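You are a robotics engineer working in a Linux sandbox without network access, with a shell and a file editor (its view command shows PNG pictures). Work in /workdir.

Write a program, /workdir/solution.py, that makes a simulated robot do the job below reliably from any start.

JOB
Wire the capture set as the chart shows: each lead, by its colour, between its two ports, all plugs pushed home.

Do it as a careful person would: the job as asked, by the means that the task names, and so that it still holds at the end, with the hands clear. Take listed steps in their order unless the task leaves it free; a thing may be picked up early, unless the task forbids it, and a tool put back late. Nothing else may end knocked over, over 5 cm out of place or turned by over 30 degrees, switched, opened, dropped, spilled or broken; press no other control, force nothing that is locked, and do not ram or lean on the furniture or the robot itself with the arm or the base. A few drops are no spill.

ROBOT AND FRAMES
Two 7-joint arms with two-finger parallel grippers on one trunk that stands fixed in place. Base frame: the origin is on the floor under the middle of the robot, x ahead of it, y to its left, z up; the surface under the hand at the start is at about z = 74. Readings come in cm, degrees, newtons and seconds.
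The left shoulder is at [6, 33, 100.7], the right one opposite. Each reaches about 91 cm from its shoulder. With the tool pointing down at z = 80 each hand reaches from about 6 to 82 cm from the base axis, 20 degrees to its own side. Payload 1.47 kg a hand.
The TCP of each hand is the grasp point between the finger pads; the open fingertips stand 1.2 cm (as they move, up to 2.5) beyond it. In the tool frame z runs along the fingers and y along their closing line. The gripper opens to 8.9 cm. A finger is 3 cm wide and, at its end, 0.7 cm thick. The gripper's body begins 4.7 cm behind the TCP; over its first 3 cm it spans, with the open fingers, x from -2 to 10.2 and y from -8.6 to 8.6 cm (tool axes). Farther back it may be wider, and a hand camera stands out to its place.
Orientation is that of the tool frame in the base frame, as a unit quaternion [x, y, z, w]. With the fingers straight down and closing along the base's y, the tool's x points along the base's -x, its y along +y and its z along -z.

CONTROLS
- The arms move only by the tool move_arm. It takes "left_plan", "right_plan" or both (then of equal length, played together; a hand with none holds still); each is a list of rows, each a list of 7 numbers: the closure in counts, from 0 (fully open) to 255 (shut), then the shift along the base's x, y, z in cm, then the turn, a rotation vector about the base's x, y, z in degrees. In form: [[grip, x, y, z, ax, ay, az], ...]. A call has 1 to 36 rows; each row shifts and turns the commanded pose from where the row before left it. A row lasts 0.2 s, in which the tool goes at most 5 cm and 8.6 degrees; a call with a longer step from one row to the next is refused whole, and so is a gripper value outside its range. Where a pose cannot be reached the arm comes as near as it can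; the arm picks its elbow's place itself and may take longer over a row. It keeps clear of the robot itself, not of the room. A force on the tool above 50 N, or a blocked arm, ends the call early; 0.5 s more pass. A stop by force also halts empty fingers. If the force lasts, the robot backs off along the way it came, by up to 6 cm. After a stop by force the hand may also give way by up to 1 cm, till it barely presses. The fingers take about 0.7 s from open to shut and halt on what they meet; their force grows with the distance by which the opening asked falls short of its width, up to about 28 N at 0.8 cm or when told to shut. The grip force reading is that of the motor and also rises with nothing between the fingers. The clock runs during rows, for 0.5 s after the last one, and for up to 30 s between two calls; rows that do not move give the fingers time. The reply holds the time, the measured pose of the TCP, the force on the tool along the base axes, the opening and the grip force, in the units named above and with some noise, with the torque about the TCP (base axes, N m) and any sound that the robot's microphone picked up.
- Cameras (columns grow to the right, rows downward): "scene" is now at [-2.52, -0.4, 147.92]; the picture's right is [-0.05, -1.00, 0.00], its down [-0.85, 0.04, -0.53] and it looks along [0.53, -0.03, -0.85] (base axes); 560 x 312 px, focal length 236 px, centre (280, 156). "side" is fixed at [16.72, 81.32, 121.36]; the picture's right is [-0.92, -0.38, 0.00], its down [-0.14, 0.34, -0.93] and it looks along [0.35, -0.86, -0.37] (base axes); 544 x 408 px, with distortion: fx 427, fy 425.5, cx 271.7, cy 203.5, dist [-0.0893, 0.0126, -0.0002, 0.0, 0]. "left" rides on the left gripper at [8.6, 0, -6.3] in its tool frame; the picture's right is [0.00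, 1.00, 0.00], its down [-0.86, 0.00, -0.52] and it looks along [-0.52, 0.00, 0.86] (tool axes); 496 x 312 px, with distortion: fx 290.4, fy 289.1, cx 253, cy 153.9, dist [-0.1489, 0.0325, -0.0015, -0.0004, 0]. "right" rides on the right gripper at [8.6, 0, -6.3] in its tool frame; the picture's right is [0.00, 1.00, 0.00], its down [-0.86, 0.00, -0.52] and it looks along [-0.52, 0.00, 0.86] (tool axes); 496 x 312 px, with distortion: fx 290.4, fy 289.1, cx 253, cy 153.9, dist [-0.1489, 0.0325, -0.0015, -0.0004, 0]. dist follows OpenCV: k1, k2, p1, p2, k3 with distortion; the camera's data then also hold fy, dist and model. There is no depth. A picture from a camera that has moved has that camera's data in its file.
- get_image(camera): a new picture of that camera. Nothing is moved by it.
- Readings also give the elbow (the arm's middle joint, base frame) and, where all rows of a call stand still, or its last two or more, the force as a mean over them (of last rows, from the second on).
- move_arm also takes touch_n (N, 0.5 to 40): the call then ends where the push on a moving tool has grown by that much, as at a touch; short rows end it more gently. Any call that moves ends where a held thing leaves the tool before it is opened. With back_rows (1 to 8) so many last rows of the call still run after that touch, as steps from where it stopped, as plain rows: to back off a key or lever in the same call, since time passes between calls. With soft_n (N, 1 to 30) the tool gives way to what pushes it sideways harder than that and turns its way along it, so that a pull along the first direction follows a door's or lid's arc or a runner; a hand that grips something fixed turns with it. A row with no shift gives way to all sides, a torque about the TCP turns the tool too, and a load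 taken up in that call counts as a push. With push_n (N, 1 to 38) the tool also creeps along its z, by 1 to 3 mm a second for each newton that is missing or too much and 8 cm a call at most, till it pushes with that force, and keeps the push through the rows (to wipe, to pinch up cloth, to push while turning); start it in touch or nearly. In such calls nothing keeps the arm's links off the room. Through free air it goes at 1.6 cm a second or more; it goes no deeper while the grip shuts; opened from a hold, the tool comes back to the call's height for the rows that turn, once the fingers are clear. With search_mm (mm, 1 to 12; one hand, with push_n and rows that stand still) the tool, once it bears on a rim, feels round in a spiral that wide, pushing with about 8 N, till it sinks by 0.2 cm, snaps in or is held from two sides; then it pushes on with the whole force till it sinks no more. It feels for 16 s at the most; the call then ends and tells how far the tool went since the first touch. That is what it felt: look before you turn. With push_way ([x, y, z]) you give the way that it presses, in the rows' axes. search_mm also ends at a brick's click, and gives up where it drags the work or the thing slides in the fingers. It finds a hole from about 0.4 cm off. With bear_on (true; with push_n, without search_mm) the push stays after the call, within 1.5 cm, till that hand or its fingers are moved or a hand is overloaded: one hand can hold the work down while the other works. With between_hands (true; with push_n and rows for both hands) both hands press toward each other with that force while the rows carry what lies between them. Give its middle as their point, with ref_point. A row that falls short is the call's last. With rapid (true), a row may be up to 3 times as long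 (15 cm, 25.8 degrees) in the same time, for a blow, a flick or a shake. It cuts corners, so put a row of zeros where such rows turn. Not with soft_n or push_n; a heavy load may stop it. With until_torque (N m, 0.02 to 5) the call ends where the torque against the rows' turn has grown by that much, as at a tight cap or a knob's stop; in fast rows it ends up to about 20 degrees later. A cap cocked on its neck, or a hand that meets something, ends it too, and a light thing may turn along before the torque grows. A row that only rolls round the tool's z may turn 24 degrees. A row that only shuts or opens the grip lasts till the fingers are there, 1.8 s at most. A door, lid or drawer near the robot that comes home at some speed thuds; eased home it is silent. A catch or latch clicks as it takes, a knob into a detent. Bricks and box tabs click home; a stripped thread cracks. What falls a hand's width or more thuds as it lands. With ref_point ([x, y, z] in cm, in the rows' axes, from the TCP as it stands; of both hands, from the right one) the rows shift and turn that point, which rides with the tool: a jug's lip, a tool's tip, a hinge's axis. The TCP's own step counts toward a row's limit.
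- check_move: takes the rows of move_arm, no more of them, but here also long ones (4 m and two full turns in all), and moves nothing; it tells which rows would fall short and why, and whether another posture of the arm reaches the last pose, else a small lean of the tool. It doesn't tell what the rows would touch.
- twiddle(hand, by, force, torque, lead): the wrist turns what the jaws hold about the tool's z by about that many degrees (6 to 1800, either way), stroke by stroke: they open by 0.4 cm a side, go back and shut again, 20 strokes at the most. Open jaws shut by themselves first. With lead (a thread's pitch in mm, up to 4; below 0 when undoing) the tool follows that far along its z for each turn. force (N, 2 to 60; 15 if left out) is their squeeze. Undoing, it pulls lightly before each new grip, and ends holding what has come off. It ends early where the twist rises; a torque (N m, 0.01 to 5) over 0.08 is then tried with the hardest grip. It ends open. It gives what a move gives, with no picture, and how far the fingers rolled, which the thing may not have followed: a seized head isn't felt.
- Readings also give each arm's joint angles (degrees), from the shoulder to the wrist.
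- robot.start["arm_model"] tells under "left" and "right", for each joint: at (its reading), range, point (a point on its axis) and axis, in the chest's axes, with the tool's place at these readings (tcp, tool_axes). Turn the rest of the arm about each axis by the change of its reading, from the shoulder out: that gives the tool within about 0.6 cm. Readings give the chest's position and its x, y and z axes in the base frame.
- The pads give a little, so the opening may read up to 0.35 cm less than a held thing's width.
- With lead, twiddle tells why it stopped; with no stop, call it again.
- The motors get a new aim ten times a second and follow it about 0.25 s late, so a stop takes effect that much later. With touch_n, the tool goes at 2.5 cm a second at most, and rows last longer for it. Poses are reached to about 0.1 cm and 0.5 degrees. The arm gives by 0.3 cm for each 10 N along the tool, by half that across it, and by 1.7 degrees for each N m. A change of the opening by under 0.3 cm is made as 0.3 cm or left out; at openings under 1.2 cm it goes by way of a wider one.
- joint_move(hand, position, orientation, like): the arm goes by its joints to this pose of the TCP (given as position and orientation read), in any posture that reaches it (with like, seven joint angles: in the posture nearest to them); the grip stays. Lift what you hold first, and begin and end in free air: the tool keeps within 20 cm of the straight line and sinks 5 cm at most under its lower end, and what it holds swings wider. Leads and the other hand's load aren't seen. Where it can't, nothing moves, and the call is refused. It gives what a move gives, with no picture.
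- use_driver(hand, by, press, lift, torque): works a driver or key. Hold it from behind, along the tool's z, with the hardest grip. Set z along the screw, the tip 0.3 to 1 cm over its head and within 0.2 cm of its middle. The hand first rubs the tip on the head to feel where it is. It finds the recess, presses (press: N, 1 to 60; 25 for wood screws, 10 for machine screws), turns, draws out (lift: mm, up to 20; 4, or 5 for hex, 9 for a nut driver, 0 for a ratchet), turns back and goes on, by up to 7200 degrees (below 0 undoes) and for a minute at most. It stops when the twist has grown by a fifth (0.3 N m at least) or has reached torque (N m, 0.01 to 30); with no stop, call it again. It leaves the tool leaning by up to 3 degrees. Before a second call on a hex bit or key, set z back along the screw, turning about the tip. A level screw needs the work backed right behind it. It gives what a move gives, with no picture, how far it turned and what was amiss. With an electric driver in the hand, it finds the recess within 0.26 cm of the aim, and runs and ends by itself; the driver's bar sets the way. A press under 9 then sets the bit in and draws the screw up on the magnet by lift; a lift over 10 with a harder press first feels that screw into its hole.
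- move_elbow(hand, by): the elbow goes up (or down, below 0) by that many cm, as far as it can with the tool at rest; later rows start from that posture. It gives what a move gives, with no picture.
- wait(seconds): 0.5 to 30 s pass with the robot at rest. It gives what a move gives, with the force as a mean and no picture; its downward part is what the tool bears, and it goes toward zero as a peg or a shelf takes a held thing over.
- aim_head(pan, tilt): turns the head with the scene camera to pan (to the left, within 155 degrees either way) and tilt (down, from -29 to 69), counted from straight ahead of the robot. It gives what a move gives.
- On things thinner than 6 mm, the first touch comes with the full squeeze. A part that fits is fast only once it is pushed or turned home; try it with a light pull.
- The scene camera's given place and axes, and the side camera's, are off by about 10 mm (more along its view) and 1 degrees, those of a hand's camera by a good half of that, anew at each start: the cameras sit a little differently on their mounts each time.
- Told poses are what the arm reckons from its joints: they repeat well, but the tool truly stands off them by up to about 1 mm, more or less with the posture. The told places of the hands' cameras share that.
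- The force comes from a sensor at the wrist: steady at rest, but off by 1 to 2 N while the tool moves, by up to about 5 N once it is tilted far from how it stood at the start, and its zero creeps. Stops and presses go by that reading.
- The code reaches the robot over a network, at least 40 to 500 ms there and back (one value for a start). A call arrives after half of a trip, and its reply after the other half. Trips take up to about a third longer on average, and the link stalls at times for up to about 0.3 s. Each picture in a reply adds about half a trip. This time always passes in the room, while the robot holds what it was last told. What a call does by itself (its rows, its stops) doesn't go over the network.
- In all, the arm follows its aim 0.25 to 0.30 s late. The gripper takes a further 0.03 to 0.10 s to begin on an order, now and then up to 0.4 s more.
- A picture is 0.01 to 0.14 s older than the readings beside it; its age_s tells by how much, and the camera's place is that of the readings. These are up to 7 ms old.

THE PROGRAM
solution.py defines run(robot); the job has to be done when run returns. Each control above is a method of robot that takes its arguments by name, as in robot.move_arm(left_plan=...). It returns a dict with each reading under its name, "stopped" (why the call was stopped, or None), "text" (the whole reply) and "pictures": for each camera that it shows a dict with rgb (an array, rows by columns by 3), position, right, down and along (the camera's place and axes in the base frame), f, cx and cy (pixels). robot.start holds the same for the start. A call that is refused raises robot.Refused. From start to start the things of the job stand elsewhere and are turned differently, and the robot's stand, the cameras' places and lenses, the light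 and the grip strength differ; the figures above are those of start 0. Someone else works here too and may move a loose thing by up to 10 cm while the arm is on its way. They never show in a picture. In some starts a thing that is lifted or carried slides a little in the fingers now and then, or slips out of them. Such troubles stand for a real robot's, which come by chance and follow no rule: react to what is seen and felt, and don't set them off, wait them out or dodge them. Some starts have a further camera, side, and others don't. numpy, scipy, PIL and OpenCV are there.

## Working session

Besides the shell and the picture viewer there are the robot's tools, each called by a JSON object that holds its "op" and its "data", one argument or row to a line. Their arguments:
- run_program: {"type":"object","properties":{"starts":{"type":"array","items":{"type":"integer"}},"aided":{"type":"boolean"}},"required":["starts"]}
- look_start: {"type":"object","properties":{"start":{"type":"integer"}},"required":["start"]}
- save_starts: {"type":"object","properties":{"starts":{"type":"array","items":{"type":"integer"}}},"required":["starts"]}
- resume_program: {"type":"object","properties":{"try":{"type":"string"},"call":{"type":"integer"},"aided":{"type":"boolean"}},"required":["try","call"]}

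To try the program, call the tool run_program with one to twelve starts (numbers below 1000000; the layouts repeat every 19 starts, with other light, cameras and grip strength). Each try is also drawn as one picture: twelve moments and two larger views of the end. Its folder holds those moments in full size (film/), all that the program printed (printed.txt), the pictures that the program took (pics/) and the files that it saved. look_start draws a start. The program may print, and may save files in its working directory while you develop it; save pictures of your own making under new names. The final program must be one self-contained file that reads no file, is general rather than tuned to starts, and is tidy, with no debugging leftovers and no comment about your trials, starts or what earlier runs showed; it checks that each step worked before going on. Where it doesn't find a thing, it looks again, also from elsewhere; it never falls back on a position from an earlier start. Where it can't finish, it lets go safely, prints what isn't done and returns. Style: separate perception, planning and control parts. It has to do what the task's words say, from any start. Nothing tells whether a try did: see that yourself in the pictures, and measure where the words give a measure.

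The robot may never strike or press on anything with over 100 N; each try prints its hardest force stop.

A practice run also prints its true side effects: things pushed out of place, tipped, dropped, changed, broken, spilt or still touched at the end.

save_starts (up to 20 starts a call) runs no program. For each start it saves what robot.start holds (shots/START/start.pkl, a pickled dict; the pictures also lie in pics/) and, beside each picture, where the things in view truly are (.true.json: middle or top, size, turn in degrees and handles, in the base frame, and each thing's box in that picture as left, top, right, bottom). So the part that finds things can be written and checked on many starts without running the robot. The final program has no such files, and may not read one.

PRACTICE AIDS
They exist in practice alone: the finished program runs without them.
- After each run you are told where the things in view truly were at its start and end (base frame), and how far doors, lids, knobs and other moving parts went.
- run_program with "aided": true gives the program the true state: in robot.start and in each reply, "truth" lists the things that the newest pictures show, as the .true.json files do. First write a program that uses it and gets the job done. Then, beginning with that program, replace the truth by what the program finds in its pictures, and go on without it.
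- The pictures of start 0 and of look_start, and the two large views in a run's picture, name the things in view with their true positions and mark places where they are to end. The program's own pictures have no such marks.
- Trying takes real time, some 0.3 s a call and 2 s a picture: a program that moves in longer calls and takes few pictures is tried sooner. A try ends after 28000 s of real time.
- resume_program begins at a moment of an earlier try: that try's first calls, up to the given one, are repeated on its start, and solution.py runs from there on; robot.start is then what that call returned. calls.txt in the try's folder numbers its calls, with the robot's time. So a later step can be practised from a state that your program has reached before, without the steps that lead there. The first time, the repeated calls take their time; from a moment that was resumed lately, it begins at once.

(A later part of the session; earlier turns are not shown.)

```bash
cd /workdir && wc -l src/*.py exp/shim.py && cat src/a_head.py src/b_camera.py src/c_ports.py
```

```text
  100 src/a_head.py
  161 src/b_camera.py
  122 src/c_ports.py
  344 src/d_leads.py
  398 src/e_plan.py
  245 src/f_arm.py
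  460 src/g_job.py
   68 exp/shim.py
 1898 total
"""Wire the capture set as its chart shows.

The robot finds the ports and reads the chart, lays the leads out so that none is in another's
way, and then takes each plug to its port and pushes it home. Units: cm, degrees, newtons.
"""
import collections
import contextlib
import functools
import heapq
import itertools
from dataclasses import dataclass, replace

import cv2
import numpy as np
from scipy import ndimage
from scipy.optimize import least_squares
from scipy.sparse import csr_matrix
from scipy.sparse.csgraph import dijkstra
from scipy.spatial import ConvexHull, cKDTree
from scipy.spatial.transform import Rotation

# ======================================================================================
# What is known of the kit and of the robot
# ======================================================================================


@dataclass(frozen=True)
class Kind:
    """A sort of plug: the size of its moulded body, the length of its metal tip, its port's shape."""
    length: float
    width: float
    height: float
    tip: float
    round_port: bool


KINDS = {
    "orange": Kind(3.0, 1.7, 1.1, 0.9, False),
    "blue": Kind(3.0, 2.1, 1.2, 0.9, False),
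    "yellow": Kind(3.0, 2.1, 1.2, 0.9, False),
    "green": Kind(3.0, 1.2, 1.2, 1.4, True),
}
BOOT_LENGTH = 0.9
CABLE_RADIUS = 0.18
CABLE_LEVEL = 0.3
CABLE_LENGTH = 34.5
CABLE_STEP = 0.25
NOMINAL_TABLE = 74.0

SIDES = {"left": 1, "right": -1}
SHOULDER = np.array([6.0, 33.0, 100.7])
WRIST_BEHIND_TCP = 24.7
WRIST_REACH = (25.0, 69.5)
FULLY_OPEN = 8.87
FINGER_HALF_WIDTH = 1.55
FINGER_THICKNESS = 0.7
FINGERTIP = 2.53
UP = np.array([0.0, 0.0, 1.0])
CAMERA_ORIGIN = np.array([8.63, 0.0, -6.35])
CAMERA_AXES = np.array([[0.0, 1.0, 0.0], [-0.8558, 0.0, -0.5173], [-0.5173, 0.0, 0.8558]])


def heading(yaw):
    """The level unit vector at this angle from the base's x."""
    return np.array([np.cos(np.radians(yaw)), np.sin(np.radians(yaw)), 0.0])


def bearing(vector):
    return float(np.degrees(np.arctan2(vector[1], vector[0])))


def wrap(angle):
    return (angle + 180) % 360 - 180


def unit(vectors):
    return vectors / np.maximum(np.linalg.norm(vectors, axis=-1, keepdims=True), 1e-9)


def placed(points, origin, yaw):
    """Points given in a thing's own axes, for the thing at this origin and heading."""
    return origin + np.asarray(points, float) @ np.array([heading(yaw), heading(yaw + 90), UP])


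def patch(xs, ys, step=0.2):
    """Points that fill a level rectangle."""
    x, y = np.meshgrid(*(np.linspace(low, high, int(round((high - low) / step)) + 1) for low, high in (xs, ys)))
    return np.c_[x.ravel(), y.ravel(), np.zeros(x.size)]


def evenly_spaced(points, step):
    along = np.r_[0, np.cumsum(np.linalg.norm(np.diff(points, axis=0), axis=1))]
    return np.stack([np.interp(np.arange(0, along[-1] + 1e-6, step), along, column) for column in points.T], 1)


def tool_rotation(yaw, pitch=0.0):
    """Fingers down and closing along y, then leaned forward by pitch and turned by yaw."""
    return Rotation.from_euler("yz", [-pitch, yaw], degrees=True) * Rotation.from_quat([0, 1, 0, 0])


# ======================================================================================
# Perception: cameras
# ======================================================================================


class Lens:
    """A camera at a place: maps points to pixels and pixels to rays."""

    def __init__(self, picture, origin, axes):
        self.origin, self.axes = origin, axes
        self.focal = np.array([picture["f"], picture.get("fy", picture["f"])], float)
        self.centre = np.array([picture["cx"], picture["cy"]], float)
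        self.distortion = np.array(picture.get("dist", np.zeros(5)), float)

    def project(self, points):
        local = (np.asarray(points, float) - self.origin) @ self.axes.T
        depth = np.maximum(local[..., 2], 1e-3)
        x, y = local[..., 0] / depth, local[..., 1] / depth
        r2 = np.minimum(x * x + y * y, 2.0)
        k1, k2, p1, p2, k3 = self.distortion
        radial = 1 + r2 * (k1 + r2 * (k2 + r2 * k3))
        u = x * radial + 2 * p1 * x * y + p2 * (r2 + 2 * x * x)
        v = y * radial + p1 * (r2 + 2 * y * y) + 2 * p2 * x * y
        return np.stack([u, v], -1) * self.focal + self.centre

    def rays(self, pixels):
        seen = ((np.asarray(pixels, float) - self.centre) / self.focal).reshape(-1, 1, 2)
        ideal = cv2.undistortPoints(seen, np.eye(3), self.distortion).reshape(-1, 2)
        return unit(np.c_[ideal, np.ones(len(ideal))] @ self.axes)


def told_place(picture):
    return np.array(picture["position"], float), np.array([picture[k] for k in ("right", "down", "along")], float)


def remounted(origin, axes, error):
    """A camera's place after a mount error: a shift and a turn, both in the camera's axes."""
    return origin + error[:3] @ axes, Rotation.from_rotvec(error[3:], degrees=True).as_matrix().T @ axes


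def read_pixels(image, pixels):
    return ndimage.map_coordinates(image, [pixels[..., 1], pixels[..., 0]], order=1)


def finger_outline(shut):
    """Points on the fingers' outline as the hand camera sees it, in tool axes, with the edge's
    direction and the direction out of the finger at each."""
    edges = [((1.605, 0.33, 0.0), (1.605, 0.57, 0.0), (0, 0, 1), 4),
             ((1.605, 0.69, -0.2), (1.61, 0.69, -0.85), (0, 1, 0), 6),
             ((0.805, 1.39, -1.31), (0.82, 1.39, -2.91), (0, 1, 0), 8)]
    if shut:
        edges += [((0.8, 0.9, -0.91), (0.8, 1.2, -0.91), (0, 0, 1), 4)]
        tip = np.array([0, -0.087, 2.24])
    else:
        edges += [((1.06, 0, 0.115), (-0.94, 0, 0.1), (0, -1, 0), 8),
                  ((-1.47, 0, -0.43), (-1.46, 0, -2.03), (0, -1, 0), 8)]
        tip = np.array([0.01, FULLY_OPEN / 2 + 0.038, 1.035])
    points = np.vstack([np.linspace(a, b, n) + tip for a, b, _, n in edges])
    along = np.vstack([np.tile(np.subtract(b, a), (n, 1)) for a, b, _, n in edges])
    outward = np.vstack([np.tile(way, (n, 1)) for _, _, way, n in edges])
    return [np.vstack([part, part * [1, -1, 1]]) for part in (points, along, outward)]


def nearest_edge(image, pixels, normals, reach):
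    """Where the image brightens most steeply along each normal."""
    steps = np.arange(-reach, reach + 0.01, 0.25)
    slope = np.gradient(read_pixels(image, pixels[:, None] + steps[:, None] * normals[:, None]), axis=1)
    near_peak = np.abs(steps - steps[slope.argmax(1)][:, None]) < 2.5
    weight = np.clip(slope - slope.max(1, keepdims=True) / 2, 0, None) * near_peak + 1e-9
    return pixels + normals * ((weight * steps).sum(1) / weight.sum(1))[:, None]


def find_mount_error(open_picture, shut_picture):
    """How a hand camera sits off its told place, from the outline of its own fingers; None where
    the outline was not found."""
    pictures, outlines = (open_picture, shut_picture), (finger_outline(shut=False), finger_outline(shut=True))
    images = [cv2.GaussianBlur(p["rgb"].max(2).astype(float), (0, 0), 0.8) for p in pictures]

    def drawn(guess):
        lens = Lens(open_picture, *remounted(CAMERA_ORIGIN, CAMERA_AXES, guess[:6]))
        for points, along, outward in outlines:
            pixels = lens.project(points)
            normals = unit(lens.project(points + 0.01 * along) - pixels)[:, ::-1] * [1, -1]
            normals *= np.sign(((lens.project(points + 0.01 * outward) - pixels) * normals).sum(1))[:, None]
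            yield pixels + guess[6] * normals, normals

    shifts = np.mgrid[-50:51:2, -50:51:2].reshape(2, -1).T[:, None]

    def best_shift(depth):
        contrast = 0
        for image, (pixels, normals) in zip(images, drawn(np.array([0, 0, depth, 0, 0, 0, 0]))):
            outer, inner = (np.log(10 + read_pixels(image, pixels + shifts + k * normals)) for k in (3, -3))
            contrast = contrast + np.clip(outer - inner, 0, 0.5).sum(1)
        sideways = -shifts[contrast.argmax(), 0] * (np.linalg.norm(CAMERA_ORIGIN) - depth) / open_picture["f"]
        return contrast.max(), [*sideways, depth, 0, 0, 0, 0]

    guess = np.array(max(best_shift(depth) for depth in np.arange(-1.5, 1.6, 0.25))[1])
    for reach in (10, 8, 6, 3, 3):
        edges = [(nearest_edge(image, pixels, normals, reach), normals)
                 for image, (pixels, normals) in zip(images, drawn(guess))]

        def misses(trial):
            offsets = [((pixels - edge) * normals).sum(1) for (pixels, _), (edge, normals) in zip(drawn(trial), edges)]
            return np.concatenate(offsets + [trial * [0.2, 0.2, 0.2, 0.3, 0.3, 0.3, reach / 10]])

        fit = least_squares(misses, guess, loss="cauchy", f_scale=reach / 12)
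        guess = fit.x
    return guess[:6] if np.median(np.abs(fit.fun)) < 0.4 else None


def chroma(rgb):
    """Two colour ratios that do not change with brightness."""
    level = np.log(cv2.GaussianBlur(rgb.astype(np.float32), (0, 0), 0.6) + 6)
    return np.dstack([level[..., 0] - level[..., 1], level[..., 1] - level[..., 2]])


def bench_colour(picture, point):
    """The chroma of the bench top around a point on it."""
    pixels = Lens(picture, *told_place(picture)).project(point + patch((-5, 8), (-20, 20), 0.3))
    return np.array([np.median(read_pixels(layer, pixels)) for layer in np.moveaxis(chroma(picture["rgb"]), 2, 0)])


def past_the_fingers(first, second):
    """One picture out of two from the same place, in which the dark fingers hide different parts."""
    brighter = cv2.blur(first["rgb"].max(2), (3, 3)) > cv2.blur(second["rgb"].max(2), (3, 3))
    return {**first, "rgb": np.where(brighter[..., None], first["rgb"], second["rgb"])}


LEAD_TINTS = {  # lowest and highest hue, faintest and full strength, all counted from the bench top's colour
    "orange": (4, 52, 0.2, 0.5),
    "yellow": (72, 110, 0.24, 0.75),
    "green": (125, 190, 0.22, 0.8),
    "blue": (222, 265, 0.5, 1.05),
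}


class View(Lens):
    """A picture, taken from its true place. For each pixel, shares tells how much of it has each
    lead's colour, and bare whether it shows the bench top."""

    def __init__(self, picture, mount_error, bench_chroma):
        super().__init__(picture, *remounted(*told_place(picture), mount_error))
        self.rgb = picture["rgb"]
        self.level = np.log(self.rgb.mean(2, dtype=np.float32) + 10)
        tint = chroma(self.rgb) - bench_chroma
        strength = np.linalg.norm(tint, axis=2)
        hue = np.degrees(np.arctan2(tint[..., 1], tint[..., 0])) % 360
        lit = self.rgb.max(2) > 0.35 * np.percentile(self.rgb.max(2), 70)
        red = ndimage.binary_dilation((tint[..., 0] > 0.68) & ((hue < 18) | (hue > 300)), iterations=3)
        self.bare = (strength < 0.2) * 1.0
        self.shares = {colour: np.minimum(strength / full, 1) * (lit & ~red & (strength > faint) & (hue > low) & (hue < high))
                       for colour, (low, high, faint, full) in LEAD_TINTS.items()}

    def sample(self, image, points):
        return read_pixels(image, self.project(points))

    def sees(self, points, margin=4):
        pixels = self.project(points)
        return ((pixels > margin) & (pixels < np.array(self.rgb.shape[1::-1]) - 1 - margin)).all(-1)


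# ======================================================================================
# Perception: the ports and the chart
# ======================================================================================


@dataclass(eq=False)
class Port:
    """A port. The plug in it, if any, is home while it is seen to stand out by less than leeway."""
    place: np.ndarray
    is_round: bool
    filled: bool = False
    snapped: bool = False
    leeway: float = -np.inf

    def set_filled(self, filled, snapped=False):
        self.filled, self.snapped, self.leeway = filled, snapped, -np.inf


def face_grid(x, ys, zs):
    y, z = np.meshgrid(ys, zs)
    return np.dstack([np.full_like(y, x), y, z])


def find_face(views, table, candidates):
    """The x of the devices' fronts: the upright plane on which neighbouring views agree best."""
    details = [ndimage.gaussian_filter(v.level, 0.8) - ndimage.gaussian_filter(v.level, 3) for v in views]
    heights = table + np.arange(0.5, 5.5, 0.08)

    def agreement(x):
        total = 0.0
        for (a, first), (b, second) in itertools.pairwise(zip(views, details)):
            grid = face_grid(x, (a.origin[1] + b.origin[1]) / 2 + np.arange(-9, 9, 0.08), heights)
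            p, q = (np.diff(view.sample(image, grid), axis=1) for view, image in ((a, first), (b, second)))
            total += (p * q).sum() / np.sqrt((p * p).sum() * (q * q).sum() + 1e-9)
        return total

    rough = max(candidates, key=agreement)
    return float(max(rough + np.arange(-0.2, 0.21, 0.04), key=agreement))


def port_likeness(face, scale, half_width, is_round):
    """For each point of a picture of the fronts: the share of its surroundings that is explained by
    a dark hole with a light rim."""
    z, y = np.mgrid[-0.75:0.751:1 / scale, -half_width - 0.7:half_width + 0.701:1 / scale]
    y -= y.mean()
    outside = np.hypot(y, z) - half_width if is_round else np.maximum(np.abs(y) - half_width, np.abs(z) - 0.27)
    hole, rim = (ndimage.gaussian_filter(m.astype(float), 0.08 * scale) for m in (outside < 0, abs(outside - 0.06) < 0.06))
    basis = np.linalg.qr(np.stack([p.ravel() for p in (np.ones_like(y), y, z, rim - hole, rim + hole)], 1))[0]
    parts = [cv2.filter2D(face, -1, column.reshape(y.shape)) for column in basis.T]
    spread = cv2.filter2D(face * face, -1, np.ones_like(y)) - sum(part ** 2 for part in parts[:3])
    right_way = parts[3] * np.sign(basis[:, 3] @ (rim - hole).ravel()) > 0
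    return right_way * (parts[3] ** 2 + parts[4] ** 2) / (spread + 1e-4 * y.size)


def find_ports(views, face_x, table, count):
    """The row of ports on the devices' fronts, from left to right; None unless that many show."""
    scale = 20
    stands = [view.origin[1] for view in views]
    ys = np.arange(max(stands) + 14, min(stands) - 14, -1 / scale)
    zs = table + np.arange(0.5, 6.0, 1 / scale)
    grid = face_grid(face_x, ys, zs)
    weights = [view.sees(grid) * np.exp(-((ys - view.origin[1]) / 7) ** 2) + 1e-9 for view in views]
    face = sum(w * view.sample(view.level, grid) for w, view in zip(weights, views)) / sum(weights)
    face = ndimage.gaussian_filter(face, 0.05 * scale)

    shapes = [(0.2, True), (0.66, False), (0.76, False)]
    likeness = np.array([port_likeness(face, scale, *shape) for shape in shapes])
    best = likeness.max(0)
    peaks = np.argwhere((best == ndimage.maximum_filter(best, (scale, 2 * scale))) & (best > 0.3))
    rows = [sorted((tuple(p) for p in peaks if abs(p[0] - row) <= 0.2 * scale), key=lambda p: -best[p])[:count]
            for row in peaks[:, 0]]
    row = max(rows, key=lambda found: sum(best[p] for p in found), default=[])
    if len(row) < count:
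        return None
    height = np.mean([zs[p[0]] for p in row])
    return [Port(np.array([face_x, ys[p[1]], height]), shapes[likeness[:, p[0], p[1]].argmax()][1])
            for p in sorted(row, key=lambda p: p[1])]


CHART_HUES = {"blue": (205, 270), "green": (110, 180), "orange": (0, 56), "yellow": (60, 100)}


def bracket_ends(line):
    """The upper ends of the two legs of a bracket, as pixels; None if it is no bracket."""
    v, u = np.nonzero(line)
    upper = v <= v.min() + 0.5 * np.ptp(v)
    columns = np.unique(u[upper])
    if len(columns) < 2 or np.diff(columns).max() < 8:
        return None
    left = u <= columns[np.diff(columns).argmax()]
    tops = [leg & (v <= v[leg].min() + 3) for leg in (upper & left, upper & ~left)]
    return [(u[top].mean(), v[top].mean()) for top in tops]


def read_chart(picture):
    """For each colour, the numbers of its two ports, counted from the left; None if unreadable.
    The chart draws each lead as a bracket that hangs from its two ports."""
    rgb = np.ascontiguousarray(picture["rgb"] if picture["down"][2] < 0 else picture["rgb"][::-1, ::-1])
    tint = cv2.GaussianBlur(chroma(rgb), (0, 0), 0.8) - chroma(cv2.medianBlur(rgb, 25))
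    strength = np.linalg.norm(tint, axis=2) * (cv2.medianBlur(rgb.max(2), 25) > 0.5 * np.median(rgb.max(2)))
    hue = np.degrees(np.arctan2(tint[..., 1], tint[..., 0])) % 360

    ends, region = [], np.ones(hue.shape, bool)
    for colour, (low, high) in CHART_HUES.items():
        own = strength * (region & (hue > low) & (hue < high))
        line = own > 0.5 * np.sort(own, axis=None)[-100]
        labels = ndimage.label(ndimage.binary_dilation(line, iterations=5))[0]
        line &= labels == np.bincount(labels[line], minlength=1).argmax()
        pair = bracket_ends(line) if line.any() else None
        if pair is None:
            return None
        ends += [(*end, colour) for end in pair]
        rows = np.flatnonzero(line.any(1))
        if colour == "blue":
            region[:max(rows[0] - 25, 0)] = region[rows[-1] + 20:] = False
    ends.sort()
    u, v = np.array([end[:2] for end in ends]).T
    if np.diff(u).min() < 5 or np.abs(np.polyval(np.polyfit(u, v, 1), u) - v).max() > 7:
        return None
    return {colour: [k for k, end in enumerate(ends) if end[2] == colour] for colour in KINDS}
```

```bash
cd /workdir && cat src/d_leads.py
```

```text
# ======================================================================================
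# Perception: the bench and the leads on it
# ======================================================================================


@dataclass
class Plug:
    """A plug: the middle of its moulded body, the way its tip points, and by how much that is raised."""
    kind: Kind
    centre: np.ndarray
    yaw: float
    pitch: float = 0.0

    def points(self, own):
        """Points given in the plug's own axes."""
        return self.centre + Rotation.from_euler("yz", [-self.pitch, self.yaw], degrees=True).apply(own)

    @property
    def tail(self):
        return self.centre - heading(self.yaw) * (self.kind.length / 2 + BOOT_LENGTH)

    @property
    def area(self):
        half = self.kind.length / 2
        return placed(patch((-half, half + self.kind.tip), (-self.kind.width / 2, self.kind.width / 2), 0.4),
                      self.centre, self.yaw)

    def resting_on(self, height):
        """The plug shifted up or down till its body or its tip touches the bench."""
        tip = [self.kind.length / 2 + self.kind.tip, 0, -CABLE_RADIUS]
        lowest = self.points(np.vstack([body_corners(self.kind), tip]))[:, 2].min()
        return replace(self, centre=self.centre + UP * (height - lowest))


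@dataclass
class Lead:
    """A lead as it lies: its plugs, and its cable's course from the first of them to the second."""
    colour: str
    plugs: list
    cable: np.ndarray

    @property
    def middle(self):
        return self.cable[len(self.cable) // 2]

    @property
    def area(self):
        return np.vstack([self.cable] + [plug.area for plug in self.plugs])

    @property
    def inward(self):
        """The way from the cable's middle into its bend."""
        middle = len(self.cable) // 2
        return bearing(self.cable[middle - 24:middle + 25].mean(0) - self.middle)

    @property
    def looped(self):
        """For each point of the cable, whether it lies on a closed loop."""
        looped = np.zeros(len(self.cable), bool)
        for first, last in cKDTree(self.cable[:, :2]).query_pairs(0.9):
            looped[first:last + 1] |= 5 < (last - first) * CABLE_STEP < 22
        return looped


class Bench:
    """A map of the bench from above, kept up from the newest views."""
    STEP = 0.2
    CORNER = np.array([0.0, -70.0])

    def __init__(self, height):
        x, y = np.mgrid[0:80:self.STEP, 0:140:self.STEP] + self.CORNER[:, None, None]
        self.cells = np.dstack([x, y, np.zeros_like(x)])
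        self.shares = {colour: np.zeros_like(x) for colour in KINDS}
        self.bare = np.zeros_like(x)
        self.set_height(height)

    def set_height(self, height):
        self.height = height
        self.cells[..., 2] = height + CABLE_LEVEL

    def update(self, view, centre, radius):
        """Takes over what the view shows within a radius."""
        fresh = (np.linalg.norm(self.cells[..., :2] - centre[:2], axis=2) < radius) & view.sees(self.cells)
        self.bare[fresh] = view.sample(view.bare, self.cells[fresh])
        for colour, share in self.shares.items():
            share[fresh] = view.sample(view.shares[colour], self.cells[fresh])

    def read(self, layer, points):
        index = (np.asarray(points)[..., :2] - self.CORNER) / self.STEP
        return ndimage.map_coordinates(layer, [index[..., 0], index[..., 1]], order=1)

    def coloured(self, colours):
        return np.max([np.zeros_like(self.bare)] + [self.shares[colour] for colour in colours], axis=0)

    def slender(self, colour):
        """The shares of a colour, without things of that colour that are broader than any plug."""
        depth = self.distance_to(ndimage.gaussian_filter(self.shares[colour], 1.5) < 0.3)
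        broad = ndimage.binary_propagation(depth > 2.2, mask=depth > 0.6)
        return self.shares[colour] * (self.distance_to(broad) > 1.2)

    def distance_to(self, mask):
        return ndimage.distance_transform_edt(~mask) * self.STEP

    def distance_from(self, points):
        return cKDTree(points[:, :2]).query(self.cells[..., :2], distance_upper_bound=3)[0]

    def forget(self, lead):
        """Wipes a lead off the map, as it no longer lies there."""
        self.shares[lead.colour][:] = 0
        self.bare[self.distance_from(lead.area) < 1.5] = 1

    def clutter(self, leads):
        """Where there is something else than bare bench, thin cables and these leads."""
        taken = self.bare < 0.5
        for lead in leads:
            taken &= self.distance_from(lead.area) > 1.0
        return ndimage.binary_opening(taken, np.ones((6, 6)))

    def back_edge(self):
        """The x at which the widest strip of bare bench ends."""
        middle = np.abs(self.cells[0, :, 1]) < 12
        strips = ndimage.label(self.bare[:, middle].mean(1) > 0.4)[0]
        return self.cells[strips == 1 + np.bincount(strips)[1:].argmax(), 0, 0].max()


def find_plugs(bench, colour):
    """The plugs of this colour that the map shows, the clearest first."""
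    kind = KINDS[colour]
    own = np.minimum(bench.slender(colour) / 0.75, 1)
    perhaps = np.maximum(own, 0.7 * np.minimum(bench.coloured(set(KINDS) - {colour}) / 0.4, 1))
    long, wide = kind.length / 2, kind.width / 2
    body = patch((-long + 0.2, long - 0.2), (-wide + 0.15, wide - 0.15), 0.3)
    boot = patch((-long - BOOT_LENGTH - 0.4, -long - 0.4), (0, 0))
    around = np.vstack([patch((-long - 0.5, long + 0.5), (y, y), 0.4) for y in (-wide - 0.45, wide + 0.45)]
                       + [patch((long + 0.5, long + 0.9), (-wide, wide), 0.4)])

    solid = ndimage.gaussian_filter(own, 0.45 / bench.STEP)
    peaks = (solid == ndimage.maximum_filter(solid, 9)) & (solid > 0.55)
    found = []
    for peak in bench.cells[peaks]:
        centres = (peak + patch((-1, 1), (-1, 1)))[:, None]

        def likeness(yaw):
            on_body, on_boot, beside = (bench.read(layer, placed(part, centres, yaw)).mean(1)
                                        for layer, part in ((perhaps, body), (perhaps, boot), (own, around)))
            score = 0.7 * on_body + 0.3 * on_boot - beside
            return score.max(), yaw, centres[score >= score.max() - 0.01].mean((0, 1))

        found.append(max(map(likeness, range(-180, 180, 6)), key=lambda match: match[0]))
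    plugs = []
    for score, yaw, centre in sorted(found, key=lambda match: -match[0]):
        if score > 0.6 and all(np.linalg.norm((centre - plug.centre)[:2]) > 1.3 for plug in plugs):
            plugs.append(Plug(kind, np.array([*centre[:2], bench.height + kind.height / 2]), yaw))
    return plugs


class Courses:
    """The smooth courses that a cable of one colour may take over the map, as a graph whose nodes
    are a cell and a direction."""
    MOVES = np.array(sorted(((a, b) for a in range(-2, 3) for b in range(-2, 3) if np.gcd(a, b) == 1), key=bearing))

    def __init__(self, bench, colour):
        self.bench = bench
        own = ndimage.gaussian_filter(bench.slender(colour), 0.7)
        hidden = ndimage.maximum_filter(bench.coloured(set(KINDS) - {colour}), 3) > 0.2
        self.doubt = 1 - np.maximum(0.8 * np.minimum(own / 0.25, 1) + 0.2 * own, 0.5 * hidden)
        near = np.pad((bench.distance_to(own > 0.1) < np.where(hidden, 2.5, 1.0))[2:-2, 2:-2], 2)
        index = np.where(near, np.cumsum(near).reshape(near.shape) - 1, -1)
        cells, count = np.argwhere(near), len(self.MOVES)
        self.points = bench.cells[near]
        self.plain = np.flatnonzero(own[near] > 0.2)
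        edges = []
        for k, move in enumerate(self.MOVES):
            reached = index[tuple((cells + move).T)]
            begin = np.flatnonzero(reached >= 0)
            doubt = (self.doubt[near][begin] + self.doubt[near][reached[begin]]) / 2
            cost = np.linalg.norm(move) * bench.STEP * (0.3 + 2 * doubt)
            edges += [(cost + 0.15 * abs(turn), begin * count + (k + turn) % count, reached[begin] * count + k)
                      for turn in (-1, 0, 1)]
        cost, begin, end = map(np.concatenate, zip(*edges))
        self.graph = csr_matrix((cost, (begin, end)), shape=(len(cells) * count,) * 2)

    def from_plug(self, plug):
        """The cheapest courses from a plug's tail to every node: their costs and each node's forerunner."""
        cell = np.linalg.norm((self.points - plug.tail)[:, :2], axis=1).argmin()
        backward = np.flatnonzero(unit(self.MOVES) @ heading(plug.yaw)[:2] < -0.6)
        costs, forerunners, _ = dijkstra(self.graph, indices=cell * len(self.MOVES) + backward,
                                         return_predecessors=True, min_only=True)
        return costs.reshape(-1, len(self.MOVES)), forerunners

    def between(self, first, second):
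        """Courses from one plug to the other, each by way of another point that has the colour."""
        count = len(self.MOVES)
        totals = first[0] + np.roll(second[0], count // 2, axis=1)
        remaining = self.plain[np.argsort(totals[self.plain].min(1))]
        while len(remaining) and np.isfinite(totals[remaining[0]].min()):
            cell, k = remaining[0], totals[remaining[0]].argmin()
            nodes = (self.back_from(first[1], cell * count + k)[::-1]
                     + self.back_from(second[1], cell * count + (k + count // 2) % count)[1:])
            points = self.points[np.array(nodes) // count]
            remaining = remaining[cKDTree(points).query(self.points[remaining])[0] > 0.7]
            yield evenly_spaced(ndimage.gaussian_filter1d(points, 1.5, axis=0, mode="nearest"), CABLE_STEP)

    @staticmethod
    def back_from(forerunners, node):
        nodes = [node]
        while forerunners[nodes[-1]] >= 0:
            nodes.append(forerunners[nodes[-1]])
        return nodes


def find_lead(bench, colour):
    """The lead of this colour, if the map shows both its plugs and the cable between them."""
    plugs = find_plugs(bench, colour)[:5]
    if len(plugs) < 2:
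        return None
    courses = Courses(bench, colour)
    coloured = bench.shares[colour] > 0.2
    best, least = None, np.inf
    for (first, a), (second, b) in itertools.combinations([(plug, courses.from_plug(plug)) for plug in plugs], 2):
        for cable in courses.between(a, b):
            doubt, misfit = bench.read(courses.doubt, cable).mean(), abs(len(cable) * CABLE_STEP - CABLE_LENGTH)
            if doubt > 0.45 or misfit > 7:
                continue
            lead = Lead(colour, [first, second], cable)
            away = cKDTree(lead.area[:, :2]).query(bench.cells[coloured][:, :2])[0]
            left_over = (away > 0.6) & (away < 6)
            fault = 10 * doubt + 0.3 * misfit + bench.shares[colour][coloured][left_over].sum() * bench.STEP ** 2
            if fault < least:
                best, least = lead, fault
    return best


SIDEWAYS = np.arange(-1.2, 1.21, 0.05)


def crosswise(cable):
    return unit(np.cross(UP, np.gradient(cable, axis=0)))


def across(view, colour, cable):
    """The shares of a colour on a short line across a cable's course, at each of its points."""
    return view.sample(view.shares[colour], cable[:, None] + SIDEWAYS[:, None] * crosswise(cable)[:, None])


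def followed(view, lead, centre):
    """The lead with its cable, near a centre, shifted sideways to where a near view shows it; None
    if the view shows it elsewhere."""
    ridge = ndimage.gaussian_filter(across(view, lead.colour, lead.cable), (2, 3), mode="nearest")
    ridge *= np.exp(-SIDEWAYS ** 2 / 3)
    near = np.linalg.norm(lead.cable - centre, axis=1) < 5
    shown = near & (ridge.max(1) > 0.2)
    if shown.sum() < 0.7 * near.sum():
        return None
    shifts = np.interp(np.arange(len(near)), np.flatnonzero(shown), SIDEWAYS[ridge.argmax(1)][shown])
    return Lead(lead.colour, lead.plugs, lead.cable + ndimage.gaussian_filter1d(shifts, 2)[:, None] * crosswise(lead.cable))


def meeting_points(lead, other):
    """The points of a lead at which another one touches or crosses it."""
    return lead.area[cKDTree(other.area[:, :2]).query(lead.area[:, :2])[0] < 0.5]


def hidden_points(view, lead, other):
    """The points of a lead that a near view shows to lie under another lead."""
    cable = evenly_spaced(lead.cable, 0.1)
    seen = view.sees(cable)
    widths = (across(view, lead.colour, cable)[:, np.abs(SIDEWAYS) < 0.5] > 0.3).sum(1)
    crossed = (across(view, other.colour, cable)[:, np.abs(SIDEWAYS) < 0.2] > 0.3).any(1)
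    thin = widths < 0.5 * np.median(widths[seen]) if seen.any() else seen
    tops = np.vstack([placed(patch((-1.2, 1.2), (-0.3, 0.3)), plug.centre + UP * plug.kind.height / 2, plug.yaw)
                      for plug in lead.plugs])
    covered = view.sees(tops) & (view.sample(view.shares[other.colour], tops) > 0.5)
    return np.vstack([cable[seen & crossed & thin], tops[covered]])


def lies_under(view, lead, other):
    """Whether lifting a lead by its middle would lift the other: going out from the middle either
    way, the lead passes under the other before it passes over it."""
    course = cKDTree(np.vstack([lead.plugs[0].centre, lead.cable, lead.plugs[1].centre])[:, :2])
    under, over = (course.query(points[:, :2])[1] - course.n // 2
                   for points in (hidden_points(view, lead, other), hidden_points(view, other, lead)))

    def first(crossings):
        return crossings[crossings >= 0].min(initial=course.n)

    return any(first(way * under) < first(way * over) for way in (1, -1))


def body_corners(kind):
    """The corners of a plug's moulded body in its own axes."""
    angles = np.radians(np.arange(0, 360, 30))
    section = np.c_[np.cos(angles), np.sin(angles)] if kind.round_port else [(1, 1), (1, -1), (-1, 1), (-1, -1)]
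    return np.array([(x, y, z) for x in (-1, 1) for y, z in section]) * [kind.length, kind.width, kind.height] / 2


def fit_plug(views, colour, plug):
    """The plug moved so that its outline fits near views, and the share of that outline which is amiss.
    Its height and pitch change only if there is more than one view."""
    body = body_corners(plug.kind)
    boot = body_corners(Kind(BOOT_LENGTH, 0.65, 0.65, 0, True)) - [(plug.kind.length + BOOT_LENGTH) / 2, 0, 0]

    def moved(x, y, yaw, z=0.0, pitch=0.0):
        return Plug(plug.kind, plug.centre + [x, y, z], plug.yaw + yaw, plug.pitch + pitch)

    def scale(view):
        return view.focal[0] / np.linalg.norm(plug.centre - view.origin)

    def outside(view, change, part, pixels):
        edges = ConvexHull(view.project(moved(*change).points(part))).equations
        return (pixels @ edges[:, :2].T + edges[:, 2]).max(1) / scale(view)

    def near_body(view, change):
        reach = 4 * scale(view)
        pixels = (view.project(plug.centre) + np.mgrid[-reach:reach, -reach:reach].reshape(2, -1).T).round()
        return pixels[outside(view, change, body, pixels) < 0.6]

    change = np.zeros(3 if len(views) == 1 else 5)
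    for blur in (0.25, 0.15, 0.08):
        regions = [(view, near_body(view, change)) for view in views]
        seen = np.concatenate([np.clip(4 * read_pixels(view.shares[colour], pixels) - 1.7, 0, 1) for view, pixels in regions])

        def misses(trial):
            beyond = [np.minimum(*(outside(view, trial, part, pixels) for part in (body, boot))) for view, pixels in regions]
            return 0.5 - 0.5 * np.tanh(np.concatenate(beyond) / blur) - seen

        fit = least_squares(misses, change, x_scale=[1, 1, 30, 1, 30][:len(change)], diff_step=1e-3, max_nfev=30)
        change = fit.x
    return moved(*change), (np.abs(fit.fun) > 0.7).sum() / max((fit.fun + seen > 0.5).sum(), 1)


def seated_plug(colour, port):
    kind = KINDS[colour]
    return Plug(kind, port.place - [kind.length / 2, 0, 0], 0.0)


def standing_out(view, colour, port):
    """How far a near view shows a plug of this colour to stand out of a port; None if none is in it."""
    seated = seated_plug(colour, port)
    fitted, amiss = fit_plug([view], colour, seated)
    out, aside, _ = seated.centre - fitted.centre
    DEBUG.append(('seat', out, aside, fitted.yaw, amiss))
    return out if amiss < 0.35 and abs(aside) < 0.4 and abs(fitted.yaw) < 15 and -0.5 < out < seated.kind.tip else None
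```

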